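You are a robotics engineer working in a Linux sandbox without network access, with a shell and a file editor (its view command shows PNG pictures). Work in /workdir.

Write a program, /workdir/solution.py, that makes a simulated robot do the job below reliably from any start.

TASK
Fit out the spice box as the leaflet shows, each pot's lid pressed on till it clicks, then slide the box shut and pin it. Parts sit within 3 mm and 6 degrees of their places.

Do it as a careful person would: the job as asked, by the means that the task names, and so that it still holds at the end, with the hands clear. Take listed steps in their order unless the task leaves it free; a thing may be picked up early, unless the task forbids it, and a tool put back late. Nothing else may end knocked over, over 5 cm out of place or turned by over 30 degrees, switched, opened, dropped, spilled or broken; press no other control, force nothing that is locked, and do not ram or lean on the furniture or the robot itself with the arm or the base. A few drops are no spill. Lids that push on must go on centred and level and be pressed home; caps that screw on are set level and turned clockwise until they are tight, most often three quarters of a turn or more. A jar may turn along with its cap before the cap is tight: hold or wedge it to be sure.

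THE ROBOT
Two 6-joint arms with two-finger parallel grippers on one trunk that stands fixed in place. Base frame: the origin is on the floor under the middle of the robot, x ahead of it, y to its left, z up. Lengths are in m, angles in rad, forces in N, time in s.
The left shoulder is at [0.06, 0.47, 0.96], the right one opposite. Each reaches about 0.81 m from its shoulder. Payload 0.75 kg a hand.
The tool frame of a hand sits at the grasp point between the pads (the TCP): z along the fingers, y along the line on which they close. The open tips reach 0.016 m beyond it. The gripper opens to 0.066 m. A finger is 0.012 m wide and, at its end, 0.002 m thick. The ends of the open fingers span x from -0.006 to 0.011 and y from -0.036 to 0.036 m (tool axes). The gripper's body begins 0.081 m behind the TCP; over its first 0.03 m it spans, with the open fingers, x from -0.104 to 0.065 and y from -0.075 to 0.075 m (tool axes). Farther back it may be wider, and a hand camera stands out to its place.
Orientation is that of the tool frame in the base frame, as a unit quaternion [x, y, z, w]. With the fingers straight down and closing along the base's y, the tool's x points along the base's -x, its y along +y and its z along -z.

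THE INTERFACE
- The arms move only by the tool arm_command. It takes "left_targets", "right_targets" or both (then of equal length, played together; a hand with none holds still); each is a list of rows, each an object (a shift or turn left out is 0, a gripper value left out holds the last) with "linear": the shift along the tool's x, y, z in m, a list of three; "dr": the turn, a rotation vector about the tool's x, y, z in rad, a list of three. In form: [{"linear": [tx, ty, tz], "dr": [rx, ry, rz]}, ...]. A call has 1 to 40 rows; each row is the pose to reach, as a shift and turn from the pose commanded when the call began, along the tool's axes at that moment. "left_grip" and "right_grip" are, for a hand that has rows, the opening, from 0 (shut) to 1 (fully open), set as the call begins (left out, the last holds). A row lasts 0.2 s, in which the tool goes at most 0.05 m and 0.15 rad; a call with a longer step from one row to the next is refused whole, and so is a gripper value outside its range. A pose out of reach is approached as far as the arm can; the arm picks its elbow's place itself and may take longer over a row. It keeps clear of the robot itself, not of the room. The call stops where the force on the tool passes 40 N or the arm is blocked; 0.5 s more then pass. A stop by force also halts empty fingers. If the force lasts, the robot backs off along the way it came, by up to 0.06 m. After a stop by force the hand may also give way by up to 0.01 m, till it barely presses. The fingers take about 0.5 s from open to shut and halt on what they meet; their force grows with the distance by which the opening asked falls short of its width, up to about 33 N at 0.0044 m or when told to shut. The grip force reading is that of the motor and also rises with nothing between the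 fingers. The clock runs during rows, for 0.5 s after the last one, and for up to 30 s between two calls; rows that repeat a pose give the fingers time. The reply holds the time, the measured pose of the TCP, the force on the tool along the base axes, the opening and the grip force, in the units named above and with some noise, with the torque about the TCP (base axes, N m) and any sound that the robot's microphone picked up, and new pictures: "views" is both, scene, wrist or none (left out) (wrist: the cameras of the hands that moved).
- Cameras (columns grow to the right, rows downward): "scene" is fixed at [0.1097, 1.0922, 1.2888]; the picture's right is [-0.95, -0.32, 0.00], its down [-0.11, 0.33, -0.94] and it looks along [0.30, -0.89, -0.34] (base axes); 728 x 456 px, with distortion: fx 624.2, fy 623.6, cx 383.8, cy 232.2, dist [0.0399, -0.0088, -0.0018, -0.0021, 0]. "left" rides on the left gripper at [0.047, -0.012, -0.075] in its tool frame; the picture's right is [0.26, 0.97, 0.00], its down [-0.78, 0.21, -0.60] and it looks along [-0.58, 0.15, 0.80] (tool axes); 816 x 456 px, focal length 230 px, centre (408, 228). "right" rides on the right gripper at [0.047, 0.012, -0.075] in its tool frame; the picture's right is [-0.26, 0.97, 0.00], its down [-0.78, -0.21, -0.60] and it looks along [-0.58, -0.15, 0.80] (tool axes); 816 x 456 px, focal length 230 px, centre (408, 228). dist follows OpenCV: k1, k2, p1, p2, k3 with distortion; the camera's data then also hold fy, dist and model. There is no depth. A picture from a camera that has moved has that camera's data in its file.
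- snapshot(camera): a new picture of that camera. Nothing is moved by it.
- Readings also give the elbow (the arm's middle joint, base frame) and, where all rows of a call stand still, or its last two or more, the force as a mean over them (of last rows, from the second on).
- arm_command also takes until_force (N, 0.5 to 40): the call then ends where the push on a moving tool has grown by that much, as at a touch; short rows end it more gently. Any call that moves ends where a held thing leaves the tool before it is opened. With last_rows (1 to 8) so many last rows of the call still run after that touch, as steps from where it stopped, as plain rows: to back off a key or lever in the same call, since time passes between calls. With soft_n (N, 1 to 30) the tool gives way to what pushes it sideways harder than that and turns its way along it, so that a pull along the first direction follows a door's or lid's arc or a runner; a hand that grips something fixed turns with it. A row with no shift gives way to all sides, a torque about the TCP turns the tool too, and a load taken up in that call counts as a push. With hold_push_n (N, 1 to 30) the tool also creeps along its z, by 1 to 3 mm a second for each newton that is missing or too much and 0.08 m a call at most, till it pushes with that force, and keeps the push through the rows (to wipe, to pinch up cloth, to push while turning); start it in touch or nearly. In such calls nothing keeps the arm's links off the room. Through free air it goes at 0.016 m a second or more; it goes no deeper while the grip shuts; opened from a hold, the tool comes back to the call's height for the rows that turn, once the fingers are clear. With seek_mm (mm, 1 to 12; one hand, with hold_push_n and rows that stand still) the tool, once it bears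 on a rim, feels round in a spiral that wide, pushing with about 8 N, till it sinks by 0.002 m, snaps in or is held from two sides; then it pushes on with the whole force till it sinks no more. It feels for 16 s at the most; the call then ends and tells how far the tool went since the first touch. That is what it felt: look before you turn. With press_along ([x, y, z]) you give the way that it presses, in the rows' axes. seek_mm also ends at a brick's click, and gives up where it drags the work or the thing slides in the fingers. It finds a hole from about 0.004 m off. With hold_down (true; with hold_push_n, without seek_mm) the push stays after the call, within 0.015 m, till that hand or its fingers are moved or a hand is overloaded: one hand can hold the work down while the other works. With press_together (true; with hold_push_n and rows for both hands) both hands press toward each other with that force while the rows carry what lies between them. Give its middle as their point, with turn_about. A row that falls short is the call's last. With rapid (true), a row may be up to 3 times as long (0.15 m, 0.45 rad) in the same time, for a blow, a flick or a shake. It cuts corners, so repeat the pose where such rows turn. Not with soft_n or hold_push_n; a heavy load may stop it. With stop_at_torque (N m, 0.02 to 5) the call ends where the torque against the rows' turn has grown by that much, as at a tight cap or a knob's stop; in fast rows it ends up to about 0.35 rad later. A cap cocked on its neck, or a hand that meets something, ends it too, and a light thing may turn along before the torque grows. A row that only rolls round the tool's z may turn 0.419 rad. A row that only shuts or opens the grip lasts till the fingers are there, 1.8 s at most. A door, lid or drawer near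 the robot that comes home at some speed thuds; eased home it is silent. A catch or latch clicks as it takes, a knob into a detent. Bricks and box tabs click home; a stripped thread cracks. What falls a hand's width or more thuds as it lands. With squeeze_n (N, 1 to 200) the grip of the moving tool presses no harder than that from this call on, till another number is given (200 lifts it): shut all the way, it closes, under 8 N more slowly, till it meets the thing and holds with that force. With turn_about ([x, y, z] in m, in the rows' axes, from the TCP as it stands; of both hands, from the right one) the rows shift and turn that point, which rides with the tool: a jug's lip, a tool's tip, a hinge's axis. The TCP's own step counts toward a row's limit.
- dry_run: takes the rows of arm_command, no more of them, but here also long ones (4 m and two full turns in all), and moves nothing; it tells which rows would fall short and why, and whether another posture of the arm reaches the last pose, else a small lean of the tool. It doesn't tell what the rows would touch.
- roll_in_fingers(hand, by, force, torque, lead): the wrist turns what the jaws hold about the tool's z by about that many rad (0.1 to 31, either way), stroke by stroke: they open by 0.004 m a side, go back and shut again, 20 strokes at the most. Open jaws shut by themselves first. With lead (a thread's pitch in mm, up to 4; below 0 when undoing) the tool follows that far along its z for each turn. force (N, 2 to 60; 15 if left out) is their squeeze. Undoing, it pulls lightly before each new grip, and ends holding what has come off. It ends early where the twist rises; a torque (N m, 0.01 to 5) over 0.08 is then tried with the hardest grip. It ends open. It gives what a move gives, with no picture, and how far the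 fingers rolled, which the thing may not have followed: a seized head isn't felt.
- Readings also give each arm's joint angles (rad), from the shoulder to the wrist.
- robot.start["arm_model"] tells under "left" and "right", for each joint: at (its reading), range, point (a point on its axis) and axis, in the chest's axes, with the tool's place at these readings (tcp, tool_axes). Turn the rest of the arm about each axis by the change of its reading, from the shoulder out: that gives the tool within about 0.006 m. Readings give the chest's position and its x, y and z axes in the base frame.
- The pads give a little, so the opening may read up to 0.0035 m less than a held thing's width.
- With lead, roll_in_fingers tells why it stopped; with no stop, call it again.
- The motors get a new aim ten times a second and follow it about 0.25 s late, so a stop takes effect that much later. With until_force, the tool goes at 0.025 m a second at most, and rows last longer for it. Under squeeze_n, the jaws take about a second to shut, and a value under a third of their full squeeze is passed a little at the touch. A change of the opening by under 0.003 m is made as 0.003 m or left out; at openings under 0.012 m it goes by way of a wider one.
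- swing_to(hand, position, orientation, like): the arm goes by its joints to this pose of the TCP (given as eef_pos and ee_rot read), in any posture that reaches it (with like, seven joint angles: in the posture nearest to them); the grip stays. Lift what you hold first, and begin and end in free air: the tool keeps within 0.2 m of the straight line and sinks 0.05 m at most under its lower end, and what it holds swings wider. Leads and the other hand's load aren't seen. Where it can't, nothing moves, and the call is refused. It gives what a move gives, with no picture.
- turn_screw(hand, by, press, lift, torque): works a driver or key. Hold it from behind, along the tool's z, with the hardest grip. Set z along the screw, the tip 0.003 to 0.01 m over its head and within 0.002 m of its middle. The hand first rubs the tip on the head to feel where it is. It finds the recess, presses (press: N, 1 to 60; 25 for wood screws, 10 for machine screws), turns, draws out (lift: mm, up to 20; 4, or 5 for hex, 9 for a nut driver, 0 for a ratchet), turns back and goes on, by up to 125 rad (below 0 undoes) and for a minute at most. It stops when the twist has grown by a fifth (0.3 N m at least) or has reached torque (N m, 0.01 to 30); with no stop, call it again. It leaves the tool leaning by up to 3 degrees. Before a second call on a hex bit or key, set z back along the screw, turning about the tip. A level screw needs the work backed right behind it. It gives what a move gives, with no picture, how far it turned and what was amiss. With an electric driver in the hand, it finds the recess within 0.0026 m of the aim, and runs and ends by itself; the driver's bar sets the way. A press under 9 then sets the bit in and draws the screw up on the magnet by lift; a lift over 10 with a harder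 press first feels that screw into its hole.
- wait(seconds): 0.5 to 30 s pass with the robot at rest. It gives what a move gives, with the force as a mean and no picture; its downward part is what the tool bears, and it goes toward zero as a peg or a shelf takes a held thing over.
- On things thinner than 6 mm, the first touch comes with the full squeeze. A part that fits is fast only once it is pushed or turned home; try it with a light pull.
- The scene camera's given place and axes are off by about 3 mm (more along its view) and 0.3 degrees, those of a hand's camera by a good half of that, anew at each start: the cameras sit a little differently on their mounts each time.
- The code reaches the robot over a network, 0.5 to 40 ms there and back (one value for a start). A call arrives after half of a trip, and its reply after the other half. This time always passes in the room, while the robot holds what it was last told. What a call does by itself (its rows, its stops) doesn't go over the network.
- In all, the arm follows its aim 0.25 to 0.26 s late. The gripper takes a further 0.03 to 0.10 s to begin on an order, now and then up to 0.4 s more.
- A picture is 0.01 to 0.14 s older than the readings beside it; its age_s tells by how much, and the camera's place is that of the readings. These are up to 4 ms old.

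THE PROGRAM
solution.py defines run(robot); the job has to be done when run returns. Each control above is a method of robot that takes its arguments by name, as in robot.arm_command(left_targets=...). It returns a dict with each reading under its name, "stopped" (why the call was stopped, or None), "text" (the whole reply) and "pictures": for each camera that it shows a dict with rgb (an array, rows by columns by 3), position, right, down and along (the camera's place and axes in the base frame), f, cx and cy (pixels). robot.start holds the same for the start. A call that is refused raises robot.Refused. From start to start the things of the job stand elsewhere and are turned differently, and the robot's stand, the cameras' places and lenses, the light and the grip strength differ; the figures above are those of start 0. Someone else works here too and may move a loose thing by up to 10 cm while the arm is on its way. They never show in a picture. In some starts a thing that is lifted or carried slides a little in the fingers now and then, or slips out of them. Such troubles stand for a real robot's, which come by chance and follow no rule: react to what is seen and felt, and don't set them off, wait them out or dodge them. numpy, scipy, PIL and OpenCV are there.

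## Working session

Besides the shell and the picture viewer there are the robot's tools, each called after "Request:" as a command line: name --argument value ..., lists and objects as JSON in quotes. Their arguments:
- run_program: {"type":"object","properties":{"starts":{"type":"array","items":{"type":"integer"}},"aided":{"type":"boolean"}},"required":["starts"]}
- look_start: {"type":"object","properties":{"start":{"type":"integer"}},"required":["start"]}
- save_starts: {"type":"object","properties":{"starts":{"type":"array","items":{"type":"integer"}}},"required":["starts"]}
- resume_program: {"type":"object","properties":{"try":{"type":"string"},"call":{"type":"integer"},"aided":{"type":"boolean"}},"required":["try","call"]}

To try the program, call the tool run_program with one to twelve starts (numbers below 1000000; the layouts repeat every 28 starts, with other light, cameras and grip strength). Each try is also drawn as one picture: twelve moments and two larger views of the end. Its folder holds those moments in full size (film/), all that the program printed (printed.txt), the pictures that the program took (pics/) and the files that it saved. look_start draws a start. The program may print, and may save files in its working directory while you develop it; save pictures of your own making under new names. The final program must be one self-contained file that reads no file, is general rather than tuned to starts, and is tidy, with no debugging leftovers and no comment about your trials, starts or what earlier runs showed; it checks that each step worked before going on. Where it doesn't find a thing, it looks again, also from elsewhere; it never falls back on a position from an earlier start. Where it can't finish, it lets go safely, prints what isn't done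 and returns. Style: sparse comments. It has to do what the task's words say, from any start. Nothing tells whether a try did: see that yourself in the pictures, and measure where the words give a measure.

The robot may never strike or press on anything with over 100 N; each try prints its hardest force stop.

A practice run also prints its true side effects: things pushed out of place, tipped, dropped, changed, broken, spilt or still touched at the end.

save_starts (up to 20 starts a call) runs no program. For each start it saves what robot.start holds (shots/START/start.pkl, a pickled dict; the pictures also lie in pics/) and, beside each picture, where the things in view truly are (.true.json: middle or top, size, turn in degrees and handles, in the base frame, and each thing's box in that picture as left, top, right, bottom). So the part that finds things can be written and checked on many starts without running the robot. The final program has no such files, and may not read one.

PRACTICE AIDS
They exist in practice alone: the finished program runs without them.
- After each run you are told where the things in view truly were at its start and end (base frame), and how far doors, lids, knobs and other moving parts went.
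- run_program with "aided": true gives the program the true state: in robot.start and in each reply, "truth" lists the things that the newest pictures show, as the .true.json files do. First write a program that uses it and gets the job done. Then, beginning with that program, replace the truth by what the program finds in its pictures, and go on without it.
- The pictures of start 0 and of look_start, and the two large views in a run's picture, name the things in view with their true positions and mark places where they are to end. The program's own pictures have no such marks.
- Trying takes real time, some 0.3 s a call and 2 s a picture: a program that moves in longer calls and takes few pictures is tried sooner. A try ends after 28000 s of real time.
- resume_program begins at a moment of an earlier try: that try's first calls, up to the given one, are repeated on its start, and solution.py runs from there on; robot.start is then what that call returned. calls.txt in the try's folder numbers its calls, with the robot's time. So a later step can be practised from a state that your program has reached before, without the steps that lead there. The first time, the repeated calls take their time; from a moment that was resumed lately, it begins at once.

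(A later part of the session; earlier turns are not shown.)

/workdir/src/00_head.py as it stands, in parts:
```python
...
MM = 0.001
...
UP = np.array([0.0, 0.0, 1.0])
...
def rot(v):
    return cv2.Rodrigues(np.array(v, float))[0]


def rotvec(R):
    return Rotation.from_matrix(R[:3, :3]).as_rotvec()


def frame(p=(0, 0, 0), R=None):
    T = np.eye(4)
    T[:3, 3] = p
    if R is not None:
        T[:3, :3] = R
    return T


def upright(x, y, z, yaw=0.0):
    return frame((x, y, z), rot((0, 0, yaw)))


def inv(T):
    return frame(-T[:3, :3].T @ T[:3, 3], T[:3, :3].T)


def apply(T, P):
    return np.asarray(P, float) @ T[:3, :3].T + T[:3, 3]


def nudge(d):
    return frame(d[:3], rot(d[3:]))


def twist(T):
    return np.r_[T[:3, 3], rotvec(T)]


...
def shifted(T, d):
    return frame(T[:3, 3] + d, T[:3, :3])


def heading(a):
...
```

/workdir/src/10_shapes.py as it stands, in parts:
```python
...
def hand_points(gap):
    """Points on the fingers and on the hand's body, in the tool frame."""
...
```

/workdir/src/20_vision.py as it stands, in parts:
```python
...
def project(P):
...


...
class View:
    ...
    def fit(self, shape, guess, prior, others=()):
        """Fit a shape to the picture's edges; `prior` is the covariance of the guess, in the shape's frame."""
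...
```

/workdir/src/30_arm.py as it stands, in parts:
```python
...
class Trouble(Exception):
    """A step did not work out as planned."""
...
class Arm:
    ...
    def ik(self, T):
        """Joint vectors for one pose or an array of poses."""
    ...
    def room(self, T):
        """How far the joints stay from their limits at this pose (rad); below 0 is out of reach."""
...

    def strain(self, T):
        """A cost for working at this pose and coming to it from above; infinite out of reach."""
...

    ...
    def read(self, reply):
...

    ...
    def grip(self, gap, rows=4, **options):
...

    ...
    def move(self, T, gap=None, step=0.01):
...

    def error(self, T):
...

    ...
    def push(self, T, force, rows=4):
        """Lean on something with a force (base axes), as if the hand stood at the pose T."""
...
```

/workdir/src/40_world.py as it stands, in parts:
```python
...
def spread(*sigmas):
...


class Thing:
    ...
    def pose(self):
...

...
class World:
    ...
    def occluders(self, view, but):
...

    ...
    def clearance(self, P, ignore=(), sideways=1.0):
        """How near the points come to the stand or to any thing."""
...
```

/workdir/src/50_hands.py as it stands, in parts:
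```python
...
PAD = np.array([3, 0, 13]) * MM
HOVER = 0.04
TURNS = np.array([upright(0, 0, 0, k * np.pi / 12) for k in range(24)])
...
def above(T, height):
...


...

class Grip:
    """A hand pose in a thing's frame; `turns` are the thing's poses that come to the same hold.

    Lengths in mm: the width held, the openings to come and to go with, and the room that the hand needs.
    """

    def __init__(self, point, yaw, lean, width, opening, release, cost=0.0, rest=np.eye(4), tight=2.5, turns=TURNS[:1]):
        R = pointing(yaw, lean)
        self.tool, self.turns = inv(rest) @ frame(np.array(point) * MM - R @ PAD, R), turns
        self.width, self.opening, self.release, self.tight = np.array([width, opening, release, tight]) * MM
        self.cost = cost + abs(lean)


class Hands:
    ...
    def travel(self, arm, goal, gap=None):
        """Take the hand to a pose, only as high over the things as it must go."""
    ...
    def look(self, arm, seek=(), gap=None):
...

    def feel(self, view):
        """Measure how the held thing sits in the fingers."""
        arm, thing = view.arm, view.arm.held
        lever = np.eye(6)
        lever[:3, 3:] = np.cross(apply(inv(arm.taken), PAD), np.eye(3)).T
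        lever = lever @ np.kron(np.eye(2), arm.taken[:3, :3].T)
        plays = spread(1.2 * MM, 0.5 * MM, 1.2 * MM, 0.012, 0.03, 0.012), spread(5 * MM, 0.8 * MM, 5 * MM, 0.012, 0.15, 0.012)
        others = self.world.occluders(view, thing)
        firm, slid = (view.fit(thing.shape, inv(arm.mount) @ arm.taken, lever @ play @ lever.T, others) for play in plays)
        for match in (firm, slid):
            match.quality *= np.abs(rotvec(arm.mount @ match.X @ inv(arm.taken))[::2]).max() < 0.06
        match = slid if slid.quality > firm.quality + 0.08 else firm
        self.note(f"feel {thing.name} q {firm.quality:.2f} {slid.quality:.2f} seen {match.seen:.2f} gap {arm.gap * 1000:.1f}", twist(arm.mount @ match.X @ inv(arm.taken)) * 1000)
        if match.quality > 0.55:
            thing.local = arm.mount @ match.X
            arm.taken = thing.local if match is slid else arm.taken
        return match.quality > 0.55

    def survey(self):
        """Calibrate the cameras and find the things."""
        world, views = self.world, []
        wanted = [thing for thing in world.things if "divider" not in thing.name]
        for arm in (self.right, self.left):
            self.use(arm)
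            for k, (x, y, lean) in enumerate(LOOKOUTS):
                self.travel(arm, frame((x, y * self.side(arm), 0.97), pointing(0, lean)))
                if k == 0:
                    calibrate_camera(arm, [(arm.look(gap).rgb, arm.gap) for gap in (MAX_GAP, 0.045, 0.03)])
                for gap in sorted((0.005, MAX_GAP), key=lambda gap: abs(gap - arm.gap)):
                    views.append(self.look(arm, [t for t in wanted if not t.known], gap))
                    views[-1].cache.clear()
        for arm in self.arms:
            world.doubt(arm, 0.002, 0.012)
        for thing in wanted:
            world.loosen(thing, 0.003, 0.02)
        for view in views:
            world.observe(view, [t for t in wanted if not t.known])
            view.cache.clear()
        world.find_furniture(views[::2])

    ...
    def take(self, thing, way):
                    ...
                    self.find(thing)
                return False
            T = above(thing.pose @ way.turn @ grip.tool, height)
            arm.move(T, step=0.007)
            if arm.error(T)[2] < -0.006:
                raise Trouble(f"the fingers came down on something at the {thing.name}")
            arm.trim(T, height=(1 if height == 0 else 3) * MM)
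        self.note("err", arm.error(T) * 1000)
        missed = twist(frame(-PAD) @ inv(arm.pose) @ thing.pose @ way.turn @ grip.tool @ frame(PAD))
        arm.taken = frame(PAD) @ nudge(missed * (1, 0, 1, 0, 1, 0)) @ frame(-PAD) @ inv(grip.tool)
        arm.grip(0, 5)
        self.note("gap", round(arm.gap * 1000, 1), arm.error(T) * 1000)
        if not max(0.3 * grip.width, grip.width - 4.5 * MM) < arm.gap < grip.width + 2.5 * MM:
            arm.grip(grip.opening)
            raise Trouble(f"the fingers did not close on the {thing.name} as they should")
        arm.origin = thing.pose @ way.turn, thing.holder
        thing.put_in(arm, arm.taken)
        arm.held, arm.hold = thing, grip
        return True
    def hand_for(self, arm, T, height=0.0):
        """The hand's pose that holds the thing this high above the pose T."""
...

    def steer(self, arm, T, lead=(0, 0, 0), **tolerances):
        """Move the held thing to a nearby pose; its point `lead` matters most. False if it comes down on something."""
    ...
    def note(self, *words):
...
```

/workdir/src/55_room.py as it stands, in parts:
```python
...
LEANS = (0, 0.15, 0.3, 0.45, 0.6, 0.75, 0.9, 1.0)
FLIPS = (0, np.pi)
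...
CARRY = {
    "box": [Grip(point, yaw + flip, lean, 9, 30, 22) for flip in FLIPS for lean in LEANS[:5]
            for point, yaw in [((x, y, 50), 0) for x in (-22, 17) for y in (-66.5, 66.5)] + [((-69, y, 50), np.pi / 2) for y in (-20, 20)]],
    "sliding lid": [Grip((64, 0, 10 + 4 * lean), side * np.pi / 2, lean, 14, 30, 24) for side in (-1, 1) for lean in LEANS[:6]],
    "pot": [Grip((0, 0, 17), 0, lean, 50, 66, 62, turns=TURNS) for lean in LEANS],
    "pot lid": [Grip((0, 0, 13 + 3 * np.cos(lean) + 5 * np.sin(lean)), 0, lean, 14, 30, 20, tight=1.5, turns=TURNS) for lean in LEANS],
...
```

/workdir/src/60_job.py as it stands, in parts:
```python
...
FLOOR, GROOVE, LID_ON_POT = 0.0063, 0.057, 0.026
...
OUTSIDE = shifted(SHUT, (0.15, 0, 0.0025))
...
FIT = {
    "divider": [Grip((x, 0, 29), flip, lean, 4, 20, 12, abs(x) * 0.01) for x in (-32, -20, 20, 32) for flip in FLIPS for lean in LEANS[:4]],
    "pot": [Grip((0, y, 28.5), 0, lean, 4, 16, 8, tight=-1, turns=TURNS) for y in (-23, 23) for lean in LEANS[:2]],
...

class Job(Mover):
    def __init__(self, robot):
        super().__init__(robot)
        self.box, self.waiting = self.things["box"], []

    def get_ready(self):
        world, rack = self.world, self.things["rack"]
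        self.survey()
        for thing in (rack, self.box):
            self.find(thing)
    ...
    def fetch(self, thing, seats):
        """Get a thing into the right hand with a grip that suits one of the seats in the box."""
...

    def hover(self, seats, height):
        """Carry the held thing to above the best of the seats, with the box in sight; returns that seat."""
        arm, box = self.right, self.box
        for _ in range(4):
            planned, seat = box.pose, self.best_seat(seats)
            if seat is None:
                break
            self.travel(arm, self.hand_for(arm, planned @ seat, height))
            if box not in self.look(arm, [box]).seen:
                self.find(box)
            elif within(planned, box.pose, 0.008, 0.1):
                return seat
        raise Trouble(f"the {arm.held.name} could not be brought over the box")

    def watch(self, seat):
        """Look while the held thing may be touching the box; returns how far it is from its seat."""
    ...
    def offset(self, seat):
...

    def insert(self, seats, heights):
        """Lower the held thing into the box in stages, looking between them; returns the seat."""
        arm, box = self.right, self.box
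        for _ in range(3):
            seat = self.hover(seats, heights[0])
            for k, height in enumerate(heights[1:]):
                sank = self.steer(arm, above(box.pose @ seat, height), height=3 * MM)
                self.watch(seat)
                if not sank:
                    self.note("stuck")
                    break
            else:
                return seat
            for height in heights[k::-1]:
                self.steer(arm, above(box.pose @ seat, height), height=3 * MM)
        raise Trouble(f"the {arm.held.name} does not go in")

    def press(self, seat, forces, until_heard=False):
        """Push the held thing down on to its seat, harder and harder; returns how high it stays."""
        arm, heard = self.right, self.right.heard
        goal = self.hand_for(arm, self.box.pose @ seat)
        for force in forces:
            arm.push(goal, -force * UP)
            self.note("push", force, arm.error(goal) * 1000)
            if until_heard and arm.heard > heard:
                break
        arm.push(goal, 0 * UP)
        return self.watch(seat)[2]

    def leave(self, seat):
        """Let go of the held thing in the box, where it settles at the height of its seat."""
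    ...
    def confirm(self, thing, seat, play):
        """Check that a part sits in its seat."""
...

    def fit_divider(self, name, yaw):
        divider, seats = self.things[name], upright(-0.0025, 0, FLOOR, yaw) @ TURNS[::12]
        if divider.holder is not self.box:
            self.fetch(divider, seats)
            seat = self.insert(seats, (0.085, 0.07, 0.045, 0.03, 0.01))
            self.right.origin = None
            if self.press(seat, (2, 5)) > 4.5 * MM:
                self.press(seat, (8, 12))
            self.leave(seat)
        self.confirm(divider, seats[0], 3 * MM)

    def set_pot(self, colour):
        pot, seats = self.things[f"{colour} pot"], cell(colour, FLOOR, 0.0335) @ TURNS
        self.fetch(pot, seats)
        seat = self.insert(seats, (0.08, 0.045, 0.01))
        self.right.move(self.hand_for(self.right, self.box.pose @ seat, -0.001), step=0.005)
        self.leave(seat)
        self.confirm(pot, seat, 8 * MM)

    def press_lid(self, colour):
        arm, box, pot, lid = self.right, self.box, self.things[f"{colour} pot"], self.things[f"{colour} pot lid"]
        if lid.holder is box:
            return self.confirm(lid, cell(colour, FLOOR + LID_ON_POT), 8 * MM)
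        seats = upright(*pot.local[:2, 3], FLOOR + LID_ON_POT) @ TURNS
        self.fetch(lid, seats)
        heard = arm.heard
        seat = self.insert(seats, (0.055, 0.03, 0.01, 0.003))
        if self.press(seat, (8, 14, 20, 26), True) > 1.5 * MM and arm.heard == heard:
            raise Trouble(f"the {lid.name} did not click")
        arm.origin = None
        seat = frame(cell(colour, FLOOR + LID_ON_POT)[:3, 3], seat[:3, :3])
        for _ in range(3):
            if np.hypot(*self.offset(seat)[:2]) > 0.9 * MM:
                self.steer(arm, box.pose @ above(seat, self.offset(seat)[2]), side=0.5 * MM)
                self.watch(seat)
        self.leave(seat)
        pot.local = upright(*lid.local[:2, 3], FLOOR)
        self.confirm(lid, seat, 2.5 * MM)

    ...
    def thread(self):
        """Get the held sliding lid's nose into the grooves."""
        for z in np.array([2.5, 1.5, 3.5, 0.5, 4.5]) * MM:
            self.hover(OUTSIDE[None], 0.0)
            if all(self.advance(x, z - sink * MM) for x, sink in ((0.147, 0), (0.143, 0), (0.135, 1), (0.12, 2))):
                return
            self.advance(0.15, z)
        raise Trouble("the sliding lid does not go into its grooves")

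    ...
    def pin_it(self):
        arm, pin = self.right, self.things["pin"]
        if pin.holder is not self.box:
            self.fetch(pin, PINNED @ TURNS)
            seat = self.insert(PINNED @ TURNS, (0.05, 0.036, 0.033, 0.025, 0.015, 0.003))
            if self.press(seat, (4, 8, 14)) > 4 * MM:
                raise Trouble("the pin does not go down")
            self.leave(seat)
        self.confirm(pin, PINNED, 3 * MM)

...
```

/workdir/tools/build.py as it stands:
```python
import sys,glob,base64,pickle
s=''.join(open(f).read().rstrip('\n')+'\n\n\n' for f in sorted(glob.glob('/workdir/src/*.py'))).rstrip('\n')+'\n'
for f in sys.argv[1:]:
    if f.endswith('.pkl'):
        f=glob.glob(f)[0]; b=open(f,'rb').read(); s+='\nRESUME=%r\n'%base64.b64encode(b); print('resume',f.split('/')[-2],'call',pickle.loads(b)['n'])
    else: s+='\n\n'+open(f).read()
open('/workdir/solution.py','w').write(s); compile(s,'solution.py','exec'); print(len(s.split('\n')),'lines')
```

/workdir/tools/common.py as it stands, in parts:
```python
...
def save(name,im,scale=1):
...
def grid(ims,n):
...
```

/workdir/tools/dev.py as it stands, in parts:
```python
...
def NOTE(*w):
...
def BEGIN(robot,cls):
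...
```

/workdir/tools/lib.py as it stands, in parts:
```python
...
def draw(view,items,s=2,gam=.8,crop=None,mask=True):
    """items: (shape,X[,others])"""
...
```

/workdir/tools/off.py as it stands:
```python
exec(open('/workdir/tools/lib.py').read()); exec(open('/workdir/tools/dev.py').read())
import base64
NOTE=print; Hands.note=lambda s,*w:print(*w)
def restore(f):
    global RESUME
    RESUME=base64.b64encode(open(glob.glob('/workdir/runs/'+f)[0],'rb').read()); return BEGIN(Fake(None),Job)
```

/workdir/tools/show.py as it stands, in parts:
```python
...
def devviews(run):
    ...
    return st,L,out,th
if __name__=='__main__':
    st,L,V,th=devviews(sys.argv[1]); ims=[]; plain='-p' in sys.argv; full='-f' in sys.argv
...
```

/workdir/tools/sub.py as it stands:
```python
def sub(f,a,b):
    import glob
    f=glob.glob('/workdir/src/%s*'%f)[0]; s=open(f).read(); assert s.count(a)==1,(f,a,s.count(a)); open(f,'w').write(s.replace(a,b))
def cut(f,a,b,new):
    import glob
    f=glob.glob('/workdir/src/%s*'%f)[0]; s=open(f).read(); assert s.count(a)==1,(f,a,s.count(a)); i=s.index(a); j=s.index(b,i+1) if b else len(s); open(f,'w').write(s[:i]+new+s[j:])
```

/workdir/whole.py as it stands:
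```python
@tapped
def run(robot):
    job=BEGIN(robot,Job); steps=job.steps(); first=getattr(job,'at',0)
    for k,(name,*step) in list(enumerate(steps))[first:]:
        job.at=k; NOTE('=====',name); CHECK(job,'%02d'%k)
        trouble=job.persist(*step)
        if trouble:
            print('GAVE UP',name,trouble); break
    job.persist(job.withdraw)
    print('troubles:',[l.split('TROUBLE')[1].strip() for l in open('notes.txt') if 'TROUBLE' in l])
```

View /workdir/v/a.png

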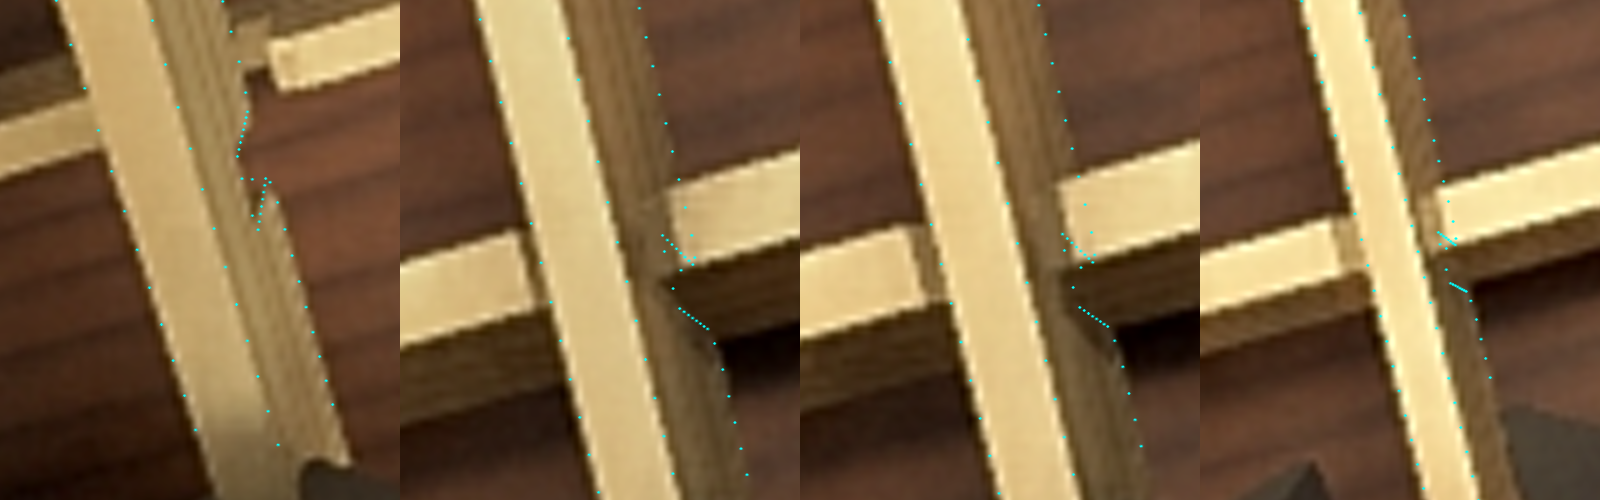

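```bash
cd /workdir && export OMP_NUM_THREADS=1 && cat > /tmp/ed.py <<'E'
exec(open('/workdir/tools/sub.py').read())
cut('50','        plays = spread(1.2 * MM, 0.5 * MM','    def survey(','''        deep = 0.2 if thing.kind == "divider" else 1.0  # its height can't be told from its edges
        plays = spread(1.2 * MM, 0.5 * MM, 1.2 * MM * deep, 0.012, 0.03, 0.012), spread(5 * MM, 0.8 * MM, 5 * MM * deep, 0.012, 0.15, 0.012)
        others = self.world.occluders(view, thing)
        firm, slid = (view.fit(thing.shape, inv(arm.mount) @ arm.taken, lever @ play @ lever.T, others) for play in plays)
        for match in (firm, slid):
            match.quality *= np.abs(rotvec(arm.mount @ match.X @ inv(arm.taken))[::2]).max() < 0.06
        match = slid if slid.quality > firm.quality + 0.06 else firm
        self.note(f"feel {thing.name} q {firm.quality:.2f} {slid.quality:.2f} seen {match.seen:.2f} gap {arm.gap * 1000:.1f}", twist(frame(-PAD) @ arm.mount @ match.X @ arm.hold.tool @ frame(PAD)) * 1000)
        if match.quality > 0.55:
            thing.local = arm.mount @ match.X
            arm.taken = between_pads(thing.local @ inv(arm.taken), match is slid) @ arm.taken
        return match.quality > 0.55

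''')
sub('50','''        missed = twist(frame(-PAD) @ inv(arm.pose) @ thing.pose @ way.turn @ grip.tool @ frame(PAD))
        arm.taken = frame(PAD) @ nudge(missed * (1, 0, 1, 0, 1, 0)) @ frame(-PAD) @ inv(grip.tool)
''','''        arm.taken = between_pads(inv(arm.pose) @ thing.pose @ way.turn @ grip.tool) @ inv(grip.tool)
''')
sub('50','''class Grip:
''','''def between_pads(T, deeper=True):
    """The part of a small motion in the tool frame that the shut jaws allow."""
    return frame(PAD) @ nudge(twist(frame(-PAD) @ T @ frame(PAD)) * (1, 0, deeper, 0, 1, 0)) @ frame(-PAD)


class Grip:
''')
sub('60','''[Grip((x, 0, 29), flip, lean, 4, 20, 12, abs(x) * 0.01) for x in (-32, -20, 20, 32) for flip in FLIPS for lean in LEANS[:4]]''',
 '''[Grip((-x * np.cos(flip), 0, 29), flip, lean, 4, 20, 12, x * 0.02) for x in (16, 24) for flip in FLIPS for lean in LEANS[:4]]''')
sub('60','''class Job(Mover):
''','''def drops(*heights):
    return [frame(height * MM * UP) for height in heights]


def dip(ahead):
    """Stages for a divider: one end dips under the rim and moves up to the wall, which leaves all the play to the other end."""
    corner = np.array([-0.0025, 0, FLOOR]) + 0.0615 * ahead
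    return [frame(corner + (height * UP + shift * ahead) * MM, rot(tilt * np.cross(UP, ahead))) @ frame(-corner)
            for height, shift, tilt in ((80, -2.5, 0.11), (57, -2.5, 0.11), (56, 0.3, 0.085), (55, 0.9, 0.0))]


class Job(Mover):
''')
sub('60','def hover(self, seats, height):','def hover(self, seats, stage):')
sub('60','self.hand_for(arm, planned @ seat, height))','self.hand_for(arm, planned @ stage @ seat))')
sub('60','self.hover(OUTSIDE[None], 0.0)','self.hover(OUTSIDE[None], np.eye(4))')
cut('60','    def insert(self, seats, heights):','    def press(','''    def insert(self, seats, stages):
        """Lower the held thing into the box in stages, looking between them; returns the seat."""
        arm, box = self.right, self.box
        for _ in range(3):
            seat = self.hover(seats, stages[0])
            for k, stage in enumerate(stages[1:]):
                sank = self.steer(arm, box.pose @ stage @ seat, height=2.5 * MM)
                self.watch(seat)
                if not sank:
                    self.note("stuck")
                    break
            else:
                return seat
            for stage in stages[k::-1]:
                self.steer(arm, box.pose @ stage @ seat, height=3 * MM)
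        raise Trouble(f"the {arm.held.name} does not go in")

''')
sub('60','self.insert(seats, (0.085, 0.07, 0.045, 0.03, 0.01))','self.insert(seats, dip(-heading(yaw)) + drops(46, 36, 24, 10))')
sub('60','(0.08, 0.045, 0.01)','drops(80, 45, 10)')
sub('60','(0.055, 0.03, 0.01, 0.003)','drops(55, 30, 10, 3)')
sub('60','(0.05, 0.036, 0.033, 0.025, 0.015, 0.003)','drops(50, 36, 33, 25, 15, 3)')
E
python3 /tmp/ed.py; cat > exp_div.py <<'E'
exec_whole=None
E
python3 - <<'E'
w=open('/workdir/whole.py').read().split('@tapped')[0]
open('/workdir/exp_div.py','w').write(w+'''@tapped
def run(robot):
    J=BEGIN(robot,Job); J.get_ready(); arm,box=J.right,J.box
    for name,yaw in (('lower divider',0),('upper divider',np.pi/2)):
        d,seats=J.things[name],upright(-0.0025,0,FLOOR,yaw)@TURNS[::12]; ahead=-heading(yaw)
        J.fetch(d,seats)
        for mode in ('plain','dip'):
          for b in ((0,.8,-.8,1.6,-1.6) if mode=='plain' else (0,1.2,-1.2)):
            st=[shifted(s,b*MM*ahead) for s in (drops(80,67,55,46) if mode=='plain' else dip(ahead)+drops(46))]
            seat=J.hover(seats,st[0]); p0=box.pose; a0=twist(arm.held.local@arm.hold.tool)[4]; out=[]
            for k,s in enumerate(st[1:]):
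                ok=J.steer(arm,box.pose@s@seat,height=2.5*MM); J.watch(seat); o=J.offset(s@seat)*1000
                out.append('%+.1f %+.1f %+4.0f|'%(o[0]*(seat[:3,0]@ahead),o[2],(twist(arm.held.local@arm.hold.tool)[4]-a0)*1000))
                if not ok: break
            NOTE('RES',name[:5],mode,'%+.1f'%b,ok,' '.join(out),'box %+.1f'%(1000*(inv(p0)@box.pose)[:3,3]@ahead),'camside %+.0f'%((inv(box.pose)@arm.pose)[:3,0]@ahead))
            for s in st[k::-1]: J.steer(arm,box.pose@s@seat,height=3*MM)
        J.fit_divider(name,yaw)
''')
E
python3 tools/build.py tools/dev.py exp_div.py
```

```text
1800 lines
```

Request:
run_program --starts '[84,85]' --aided true

```text
start 84: the program ran to its end; ended at 655 s after 497 calls; force stops 0; side effects: none; picture: runs/018_start84/film.png
truly, at the start (base frame, m): spice box middle [0.467, -0.235, 0.774], turned 3.0 degrees; slotted divider middle [0.585, -0.35, 0.765], turned -90.0 degrees; slotted divider middle [0.625, -0.35, 0.765], turned -90.0 degrees; red spice pot middle [0.462, -0.081, 0.756], turned 21.0 degrees; yellow spice pot middle [0.508, 0.197, 0.756], turned -118.0 degrees; green spice pot middle [0.701, 0.268, 0.756], turned 33.0 degrees; blue spice pot middle [0.574, -0.082, 0.756], turned -138.0 degrees; sliding lid middle [0.459, -0.459, 0.749], turned -163.0 degrees; locking pin middle [0.647, -0.118, 0.747], turned 153.0 degrees; red pot lid middle [0.393, 0.209, 0.751], turned -176.0 degrees; yellow pot lid middle [0.555, 0.111, 0.751], turned 56.0 degrees; green pot lid middle [0.437, 0.112, 0.751], turned 103.0 degrees; blue pot lid middle [0.456, 0.022, 0.751], turned -163.0 degrees
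truly, at the end (base frame, m): spice box middle [0.466, -0.307, 0.774], turned 106.0 degrees; slotted divider middle [0.467, -0.309, 0.765], turned -74.0 degrees; slotted divider middle [0.467, -0.309, 0.765], turned -164.0 degrees; red spice pot middle [0.462, -0.081, 0.756], turned 21.0 degrees; yellow spice pot middle [0.508, 0.197, 0.756], turned -118.0 degrees; green spice pot middle [0.701, 0.268, 0.756], turned 33.0 degrees; blue spice pot middle [0.574, -0.082, 0.756], turned -138.0 degrees; sliding lid middle [0.459, -0.459, 0.749], turned -163.0 degrees; locking pin middle [0.647, -0.118, 0.747], turned 153.0 degrees; red pot lid middle [0.393, 0.209, 0.751], turned -176.0 degrees; yellow pot lid middle [0.555, 0.111, 0.751], turned 56.0 degrees; green pot lid middle [0.437, 0.112, 0.751], turned 103.0 degrees; blue pot lid middle [0.456, 0.022, 0.751], turned -163.0 degrees; leaflet middle [0.818, -0.095, 0.873], turned -93.0 degrees

start 85: the program ran to its end; ended at 761 s after 601 calls; force stops 0; side effects: none; picture: runs/018_start85/film.png
truly, at the start (base frame, m): spice box middle [0.523, -0.093, 0.774], turned -85.0 degrees; slotted divider middle [0.585, -0.35, 0.765], turned -90.0 degrees; slotted divider middle [0.625, -0.35, 0.765], turned -90.0 degrees; red spice pot middle [0.427, 0.037, 0.756], turned -171.0 degrees; yellow spice pot middle [0.581, 0.284, 0.756], turned -166.0 degrees; green spice pot middle [0.486, 0.159, 0.756], turned 117.0 degrees; blue spice pot middle [0.397, -0.052, 0.756], turned -159.0 degrees; sliding lid middle [0.45, -0.335, 0.749], turned 168.0 degrees; locking pin middle [0.535, -0.497, 0.747], turned 152.0 degrees; red pot lid middle [0.451, 0.295, 0.751], turned 88.0 degrees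; yellow pot lid middle [0.569, 0.049, 0.751], turned -138.0 degrees; green pot lid middle [0.673, 0.142, 0.751], turned -99.0 degrees; blue pot lid middle [0.592, 0.154, 0.751], turned -175.0 degrees
truly, at the end (base frame, m): spice box middle [0.504, -0.164, 0.774], turned -118.0 degrees; slotted divider middle [0.505, -0.161, 0.765], turned -118.0 degrees; slotted divider middle [0.505, -0.161, 0.765], turned 152.0 degrees; red spice pot middle [0.427, 0.037, 0.756], turned -171.0 degrees; yellow spice pot middle [0.581, 0.284, 0.756], turned -166.0 degrees; green spice pot middle [0.486, 0.159, 0.756], turned 117.0 degrees; blue spice pot middle [0.397, -0.052, 0.756], turned -159.0 degrees; sliding lid middle [0.45, -0.335, 0.749], turned 168.0 degrees; locking pin middle [0.535, -0.497, 0.747], turned 152.0 degrees; red pot lid middle [0.451, 0.295, 0.751], turned 88.0 degrees; yellow pot lid middle [0.569, 0.049, 0.751], turned -138.0 degrees; green pot lid middle [0.673, 0.142, 0.751], turned -99.0 degrees; leaflet middle [0.808, -0.18, 0.873], turned -89.0 degrees
```

```bash
cd /workdir; for r in runs/018*; do echo $r; grep "RES\|stuck\|push\|confirm\|Error\|Trouble" $r/notes.txt | cut -c1-150; done
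```

```text
runs/018_start84
[91 v36] RES lower plain +0.0 True -0.9 -1.2   +1| +0.2 -0.7   +0| +0.1 -1.1   +1| box +1.1 camside +1
[103 v40] RES lower plain +0.8 True +0.3 -0.8   +0| -0.4 -1.7   +6| -0.5 +0.2   +5| box -0.0 camside +1
[120 v44] RES lower plain -0.8 True +0.4 +0.2   +1| -0.1 -1.1   +2| -0.5 -0.9   +1| box +1.0 camside +1
[148 v48] RES lower plain +1.6 True +1.2 -2.1   -0| +0.2 +0.4  +49| +0.5 -2.6  +49| box +0.3 camside +1
[174 v52] RES lower plain -1.6 True -3.1 -2.6   -1| -0.5 -2.2   -1| +1.3 -0.6   -0| box +3.5 camside +1
[198 v57] RES lower dip +0.0 True +0.4 -1.7   +2| +0.2 -0.3   +1| +0.3 -1.4   +1| +0.4 -2.0   +5| box -0.1 camside +1
[221 v62] RES lower dip +1.2 True -0.1 -2.2   -0| -0.6 +1.0   +1| -0.7 -1.1   +1| -0.0 -1.0   +3| box +1.1 camside +1
[244 v67] RES lower dip -1.2 True +0.9 -2.1   -1| +0.8 -0.7   +1| -0.0 -1.2   +1| +1.1 -2.0   +2| box -0.1 camside +1
[287 v75] push 2 [ -0.4   0.4   1.1  12.7   3.1 -15.2]
[288 v75] push 5 [ -0.3   0.2   2.   12.4   5.8 -14.5]
[293 v77] confirm lower divider [0.  0.  0.2]
[318 v84] RES upper plain +0.0 True +2.7 +2.0   +1| -0.0 -1.0   -5| +0.5 +0.4   -3| box -0.3 camside -1
[333 v88] RES upper plain +0.8 True +0.1 -1.3   +1| -0.4 -0.5   +5| +0.3 -1.6   -9| box -0.9 camside -1
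[347 v92] RES upper plain -0.8 True -1.6 -1.2   -1| +0.5 -0.1   -2| +0.5 -0.4   -1| box +0.9 camside -1
[366 v96] RES upper plain +1.6 True -0.1 -1.5   +1| -0.9 -0.4  -16| -0.1 +2.7 -131| box +3.2 camside -1
[384 v100] RES upper plain -1.6 True +1.0 +0.5  -39| +0.6 -0.1  -52| +0.6 -0.7  -49| box +0.3 camside -1
[403 v105] RES upper dip +0.0 True +0.7 -1.3   -8| -0.6 +0.1   +1| -1.5 -1.6   +1| -1.5 -1.3  +19| box +1.9 camside -1
[431 v110] RES upper dip +1.2 True +0.9 -1.2  -14| -1.5 +0.2  -14| -1.3 +0.3  -19| -0.8 -2.5  -17| box +3.8 camside -1
[455 v115] RES upper dip -1.2 True -1.5 -0.4  +10| -0.3 -1.7   +8| -0.2 -1.5   +1| +0.8 -1.7   +9| box +0.8 camside -1
[491 v123] push 2 [ 0.   0.6  1.  -3.4  3.6 -2.1]
[492 v123] push 5 [-0.3  0.3  1.7 -3.4  5.6 -0.2]
[497 v125] confirm upper divider [-0.6  0.2  0.1]
runs/018_start85
[99 v36] RES lower plain +0.0 True -0.7 +0.6   +1| -0.5 -0.5   +0| -0.5 -2.5   +1| box +0.1 camside -1
[130 v40] RES lower plain +0.8 True -0.3 -2.1   +2| -0.8 +1.5  +18| -1.4 -1.8  +38| box +0.1 camside -1
[155 v44] RES lower plain -0.8 True -1.4 -0.5   -2| -0.1 +0.5   -1| +0.8 -2.0   +7| box +1.1 camside -1
[175 v48] RES lower plain +1.6 True +0.6 -0.6   +1| +5.2 +3.9 -142| +1.7 +1.9 -175| box -0.7 camside -1
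[199 v52] RES lower plain -1.6 True +1.3 +0.8   +5| +0.3 +0.9   +9| +0.7 -2.5  +74| box -2.7 camside -1
[228 v57] RES lower dip +0.0 True -0.2 -0.1  +19| -0.6 -0.3  +21| -0.4 +0.8  +16| -0.7 -0.9  +14| box -0.5 camside -1
[260 v62] RES lower dip +1.2 True -1.4 -0.0  +12| -1.8 -1.5  +28| -2.1 +0.6  +37| -1.8 -1.9  +28| box +5.0 camside -1
[288 v67] RES lower dip -1.2 True -1.9 -0.9   +8| -1.5 +0.4  +23| +0.2 +1.0  +11| -0.0 +0.8  +13| box +2.7 camside -1
[318 v75] push 2 [-0.6 -0.5 -3.3 -1.2  6.  -1.1]
[319 v75] push 5 [-0.2 -0.6 -1.6 -1.9  7.9 -0.7]
[324 v77] confirm lower divider [ 0.2 -0.1  0.3]
[366 v88] RES upper plain +0.0 True +0.5 -1.9   -0| +0.7 +1.1   +3| +0.6 -1.8   +2| box -0.1 camside +1
[390 v92] RES upper plain +0.8 True +0.4 -2.3   -3| +0.0 +0.1   +2| -0.8 -2.0   +0| box +1.4 camside +1
[420 v96] RES upper plain -0.8 True +1.7 -1.9   -5| +0.4 -0.1   -5| +0.8 -1.0   +1| box +0.2 camside +1
[444 v100] RES upper plain +1.6 True +1.0 +0.9   +2| -0.6 +2.2   +5| -0.7 -1.0  +10| box -0.1 camside +1
[474 v104] RES upper plain -1.6 True -0.2 -1.4   +2| -3.6 +4.2 -144| +2.4 -0.0 -158| box -0.0 camside +1
[498 v109] RES upper dip +0.0 True +0.5 -0.1   -0| -0.8 +2.0  -16| -1.1 +1.5  -29| -0.2 -2.0  -77| box +0.6 camside +1
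[526 v114] RES upper dip +1.2 False -0.1 -1.5  -30| +0.2 +0.2  -50| -0.4 +1.8  -58| -0.9 +6.6  -69| box -0.4 camside +1
[554 v119] RES upper dip -1.2 True -0.5 +1.4  -35| -0.6 +1.1  -34| -0.0 +1.3  -36| +0.8 -2.1  -32| box -0.3 camside +1
[595 v127] push 2 [ 1.2  1.6 -1.2  5.9  4.4 -3. ]
[596 v127] push 5 [ 0.7  1.8 -0.5  9.   8.  -3.5]
[601 v129] confirm upper divider [-0.5  0.3  0.1]
```

```bash
cd /workdir && export OMP_NUM_THREADS=1 && cat > /tmp/ed.py <<'E'
exec(open('/workdir/tools/sub.py').read())
cut('60','def drops(*heights):','class Job(Mover):','')
sub('60','def hover(self, seats, stage):','def hover(self, seats, height):')
sub('60','self.hand_for(arm, planned @ stage @ seat))','self.hand_for(arm, planned @ seat, height))')
sub('60','self.hover(OUTSIDE[None], np.eye(4))','self.hover(OUTSIDE[None], 0.0)')
cut('60','    def insert(self, seats, stages):','    def press(','''    def insert(self, seats, heights, play, guided=0):
        """Lower the held thing into the box in stages (mm), looking between them; returns the seat.

        It is lined up to within `play` until it is in touch with its guides; below `guided` it may stay stuck.
        """
        arm, box = self.right, self.box
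        for _ in range(3):
            seat = self.hover(seats, heights[0] * MM)
            for k, height in enumerate(heights[1:]):
                for _ in range(3):
                    sank = self.steer(arm, above(box.pose @ seat, height * MM), side=0.7 * play * MM, height=2.5 * MM)
                    off = self.watch(seat) / MM
                    if not sank or off[2] < guided or np.abs(off[:2]).max() < play and np.abs(off[3:5]).max() < 25:
                        break
                if not sank and off[2] > guided:
                    self.note("stuck")
                    break
                if not sank or height == heights[-1]:
                    return seat
            for height in heights[k::-1]:
                self.steer(arm, above(box.pose @ seat, height * MM), height=3 * MM)
        raise Trouble(f"the {arm.held.name} does not go in")

''')
cut('60','    def fit_divider(self, name, yaw):','    def set_pot(','''    def tamp(self, divider, seat):
        """Push a divider that hangs in its guides home with the fingertips."""
        arm = self.right
        tips = [seat @ Grip((0, 0, 41), yaw, 0, 0, 0, 0).tool for yaw in (np.pi / 2, -np.pi / 2)]
        tips = min(tips, key=lambda T: arm.strain(self.box.pose @ T))
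        self.travel(arm, above(self.box.pose @ tips, 0.055), 0.02)
        self.look(arm, [self.box])
        goal = self.box.pose @ tips
        arm.move(goal, step=0.005)
        arm.push(goal, -10 * UP)
        high = -arm.error(goal)[2]
        self.note("tamp", high * 1000)
        arm.move(above(goal, HOVER))
        if high > 4 * MM:
            raise Trouble(f"the {divider.name} does not go down")

    def fit_divider(self, name, yaw):
        divider, seats = self.things[name], upright(-0.0025, 0, FLOOR, yaw) @ TURNS[::12]
        home = False
        if divider.holder is not self.box:
            self.fetch(divider, seats)
            seat = self.insert(seats, (80, 67, 55, 46, 36, 24, 10), 0.8, 47)
            self.right.origin = None
            home = self.offset(seat)[2] < 15 * MM and self.press(seat, (2, 5)) < 3.5 * MM
            self.leave(seat)
        if not home:
            self.tamp(divider, seats[0])
        self.confirm(divider, seats[0], 3 * MM)

''')
sub('60','drops(80, 45, 10))','(80, 45, 10), 2.0)')
sub('60','drops(55, 30, 10, 3))','(55, 30, 10, 3), 1.2)')
sub('60','drops(50, 36, 33, 25, 15, 3))','(50, 36, 33, 25, 15, 3), 0.8)')
E
python3 /tmp/ed.py; grep -n "yellow pot" runs/017_start93/notes.txt | head -5 | cut -c1-150; sed -n '/pin it/,$p' runs/017_start96/notes.txt | sed 's/np.float64//g' | cut -c1-150; cat > /tmp/z.py <<'E'
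exec(open('/workdir/tools/off.py').read())
np.set_printoptions(precision=3)
J=restore('017_start93/ck_04.pkl'); t=J.things['yellow pot']; a=J.left; print(t.place,a.offset,a.low,a.high,twist(J.world.stand))
for g in CARRY['pot']:
    T=t.pose@g.turns@g.tool; s=a.strain(T); r=a.room(T); k=np.argsort(-r)[:3]
    print(round(g.cost,2),[(int(i),round(float(r[i]),3),round(float(s[i]),2),round(float(J.world.clearance(apply(T[i],hand_points(.066)),[t])),4)) for i in k],a.ik(T[k[0]]))
E
python3 /tmp/z.py
```

```text
85:[199 v60] ===== set in the yellow pot
87:[200 v60] fetch yellow pot None
88:[200 v60] TROUBLE the yellow pot could not be taken
89:[201 v60] fetch yellow pot None
90:[201 v60] TROUBLE the yellow pot could not be taken
[624 v169] ===== pin it
[624 v169] CHECK 12
[625 v169] fetch pin None
[625 v169] relocate pin present inf ('right', (3.65), 1.74, array([  470.,  -466., -1309.]), 'total 1.58')
[627 v170] take pin True [ 0.   0.1 -0.  -0.4  0.   0. ]
[630 v171] take pin True [ 0.   0.3  0.   0.   0.  -0. ]
[631 v171] TROUBLE the fingers came down on something at the pin
[632 v171] fetch pin None
[632 v171] relocate pin present inf ('right', (3.64), 1.74, array([  470.,  -466., -1309.]), 'total 1.58')
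[634 v172] take pin True [ 0.  -0.   0.  -0.4  0.   0. ]
[639 v173] take pin True [ 0.   0.1  0.  -0.8  0.   0. ]
[644 v173] err [-2.1  1.2 -2.4  4.3 15.3  2.3]
[645 v173] gap 12.5 [ 1.4 -0.2 -1.6  4.7 -1.9 -2.5]
[647 v174] feel pin q 0.71 0.72 seen 0.80 gap 12.5 [ 0.5 -0.1 -0.7  0.2  5.7 14.4]
[649 v175] feel pin q 0.70 0.71 seen 0.80 gap 12.5 [  1.9  -0.1   0.    0.1 -12.2   7.5]
[653 v175] fetch pin ((0.69), 0.6)
[655 v176]   track pin q 0.69 seen 1.00 like 0.78 False
[655 v176] take pin True [ 0.  -0.7 -0.7 14.5 -0.  -0. ]
[657 v177]   track pin q 0.69 seen 1.00 like 0.68 False
[657 v177] take pin True [ 0.  -1.2 -0.9 16.3  0.  -0. ]
[658 v177] err [ 0.6 -0.1  0.7  4.5 -3.6  2.2]
[659 v177] gap 12.5 [-0.4  0.4  1.   3.7  3.5 -1.4]
[661 v178] feel pin q 0.77 0.78 seen 0.61 gap 12.5 [-0.5 -0.1 -3.2 -4.1 38.2  6. ]
[664 v179] feel pin q 0.67 0.67 seen 0.63 gap 12.5 [-0.6 -0.  -1.  -2.8  1.9  4.1]
[668 v180] feel pin q 0.72 0.70 seen 0.63 gap 12.5 [-0.8  0.1 -1.2 -0.9  9.9  1.3]
[668 v180] rel [ -0.2  -0.2  34.8 -11.6  -6.1  -3.3] True [ 449.8 -251.2 1848. ]
[671 v181] feel pin q 0.68 0.70 seen 0.63 gap 12.5 [-0.6  0.1 -1.6 -2.8 14.   4.1]
[671 v181] rel [-0.5  0.  32.6  5.2  3.1  1.1] True [ 449.8 -251.2 1848.4]
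[673 v182] feel pin q 0.61 0.77 seen 0.63 gap 12.5 [-0.4  0.4 -3.7 -0.2 42.6  0.2]
[673 v182] rel [-1.   0.8 32.  -4.4 12.9  1. ] True [ 449.9 -251.3 1848.2]
[673 v182] stuck
[686 v183] feel pin q 0.70 0.70 seen 0.63 gap 12.5 [ 0.1  0.2 -0.4  1.3  6.1 -1.5]
[692 v184] feel pin q 0.76 0.77 seen 0.63 gap 12.5 [ 0.   0.1 -0.1 -0.1 -2.6  0.4]
[692 v184] rel [  0.2   0.1  33.9   4.2 -21.9  -5.5] True [ 450.  -251.2 1848.6]
[698 v185] feel pin q 0.77 0.77 seen 0.63 gap 12.5 [ 0.1  0.  -0.1  0.2 -3.2 -0.2]
[698 v185] rel [-0.6  0.8 32.4 -7.7  0.6  0.5] True [ 449.9 -251.3 1847.8]
[702 v186] feel pin q 0.81 0.80 seen 0.46 gap 12.5 [-0.2  0.1 -0.6  5.  12.1 -8. ]
[702 v186] rel [ -1.8   0.1  23.6 -10.9   6.1  -1.4] True [ 450.2 -251.3 1846.2]
[706 v187] feel pin q 0.73 0.78 seen 0.33 gap 12.5 [-0.1 -0.  -0.6  0.9  3.8 -1.7]
[706 v187]   track box q 0.74 seen 0.52 like 0.47 False
[706 v187] rel [ -0.8   0.   13.    1.8 -19.3   9.7] True [ 450.8 -251.4 1841.3]
[711 v188] feel pin q 0.89 0.93 seen 0.14 gap 12.5 [ 1.1 -0.1  1.3 -0.6 25.3  0.7]
[711 v188]   track box q 0.61 seen 0.51 like 0.51 False
[711 v188] rel [-0.1  1.1 -0.9  1.  13.8 -0.3] True [ 450.8 -251.8 1839.4]
[712 v188] push 4 [  0.   -0.9   1.2  -5.7 -10.2   9. ]
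[713 v188] push 8 [  0.1  -0.6   1.3 -14.1 -10.1  15.7]
[714 v188] push 14 [  0.8   0.3   0.9 -26.7 -23.6  29.3]
[716 v189] feel pin q 0.84 0.84 seen 0.29 gap 12.5 [ 1.4 -0.1  0.9 -1.2 24.   1.8]
[716 v189]   track box q 0.63 seen 0.52 like 0.50 False
[716 v189] rel [-0.4  2.4  1.1 11.2  1.5 -4.3] False [ 450.8 -251.8 1839.4]
[719 v190] locate pin q 0.67 seen 0.48 like 0.58 [ 4.9 -1.9 -0.1 -0.3  2.3 -0. ]
[719 v190] confirm pin [-0.7 -4.5 -0.1]
[719 v190] TROUBLE the pin is not in its place
[721 v191] locate pin q 0.52 seen 0.41 like 0.89 [-0.5 -0.2 -0.2  0.2  0.2 -0. ]
[723 v192] locate pin q 0.76 seen 0.46 like 0.46 [-4.4 -0.7 -0.1  0.  -1.2  0. ]
[723 v192] confirm pin [-0.2 -0.1 -0.2]
[724 v192] real 922 s
[0.735 0.16  0.   ] [-0.01  -0.004  0.    -0.003 -0.048 -0.034] [-2.954 -1.715  0.496 -2.954  0.3   -2.954] [2.954 1.172 3.007 2.954 2.099 2.954] [ 0.72  -0.125  0.74   0.     0.    -0.079]
0.0 [(0, -0.3, inf, -0.0031), (1, -0.3, inf, 0.007), (2, -0.3, inf, 0.0098)] [-0.429  1.362  0.196  0.     1.584 -0.429]
0.15 [(0, -0.3, inf, -0.0046), (1, -0.3, inf, 0.0069), (2, -0.3, inf, 0.0091)] [-0.447  1.364  0.196  0.065  1.447 -0.451]
0.3 [(0, -0.3, inf, -0.0016), (1, -0.3, inf, 0.0075), (2, -0.3, inf, 0.01)] [-0.467  1.373  0.196  0.138  1.305 -0.485]
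0.45 [(0, -0.3, inf, 0.0083), (1, -0.3, inf, 0.0112), (2, -0.3, inf, 0.011)] [-0.487  1.39   0.196  0.224  1.161 -0.535]
0.6 [(0, -0.3, inf, 0.0203), (1, -0.3, inf, 0.0138), (2, -0.3, inf, 0.011)] [-0.507  1.415  0.196  0.328  1.016 -0.608]
0.75 [(22, -0.173, inf, 0.03), (23, -0.203, inf, 0.0252), (0, -0.3, inf, 0.021)] [-0.408  1.341  0.416 -0.132  0.642  0.19 ]
0.9 [(22, -0.05, inf, 0.03), (23, -0.062, inf, 0.024), (21, -0.133, inf, 0.03)] [-0.404  1.218  0.751 -0.332  0.292  0.394]
1.0 [(23, -0.086, inf, 0.0149), (21, -0.098, inf, 0.03), (0, -0.142, inf, 0.0179)] [-0.483  1.206  0.839  1.049  0.214 -1.16 ]
```

```bash
cd /workdir && export OMP_NUM_THREADS=1 && cat > /tmp/z.py <<'E'
exec(open('/workdir/tools/show.py').read().split("if __name__")[0])
ims=[]
for run,ks in(('017_start96',(171,181,182,186,189,190,192)),('017_start84',(193,196,198))):
  st,L,V,th=devviews(run)
  for k in ks:
    v=V[k]; X=v.d['X']['pin']; im=draw(v,[(th[n].shape,Y) for n,Y in v.d['X'].items() if n in('pin','sliding lid','box')],3,.9,crop=(project(apply(X,np.array((0,0,22))*MM)),330,400),mask=False); cv2.putText(im,'v%d'%k,(5,20),0,.7,(255,255,255),2); ims.append(im)
save('a',grid(ims,5))
E
python3 /tmp/z.py
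```

```text
(no output)
```

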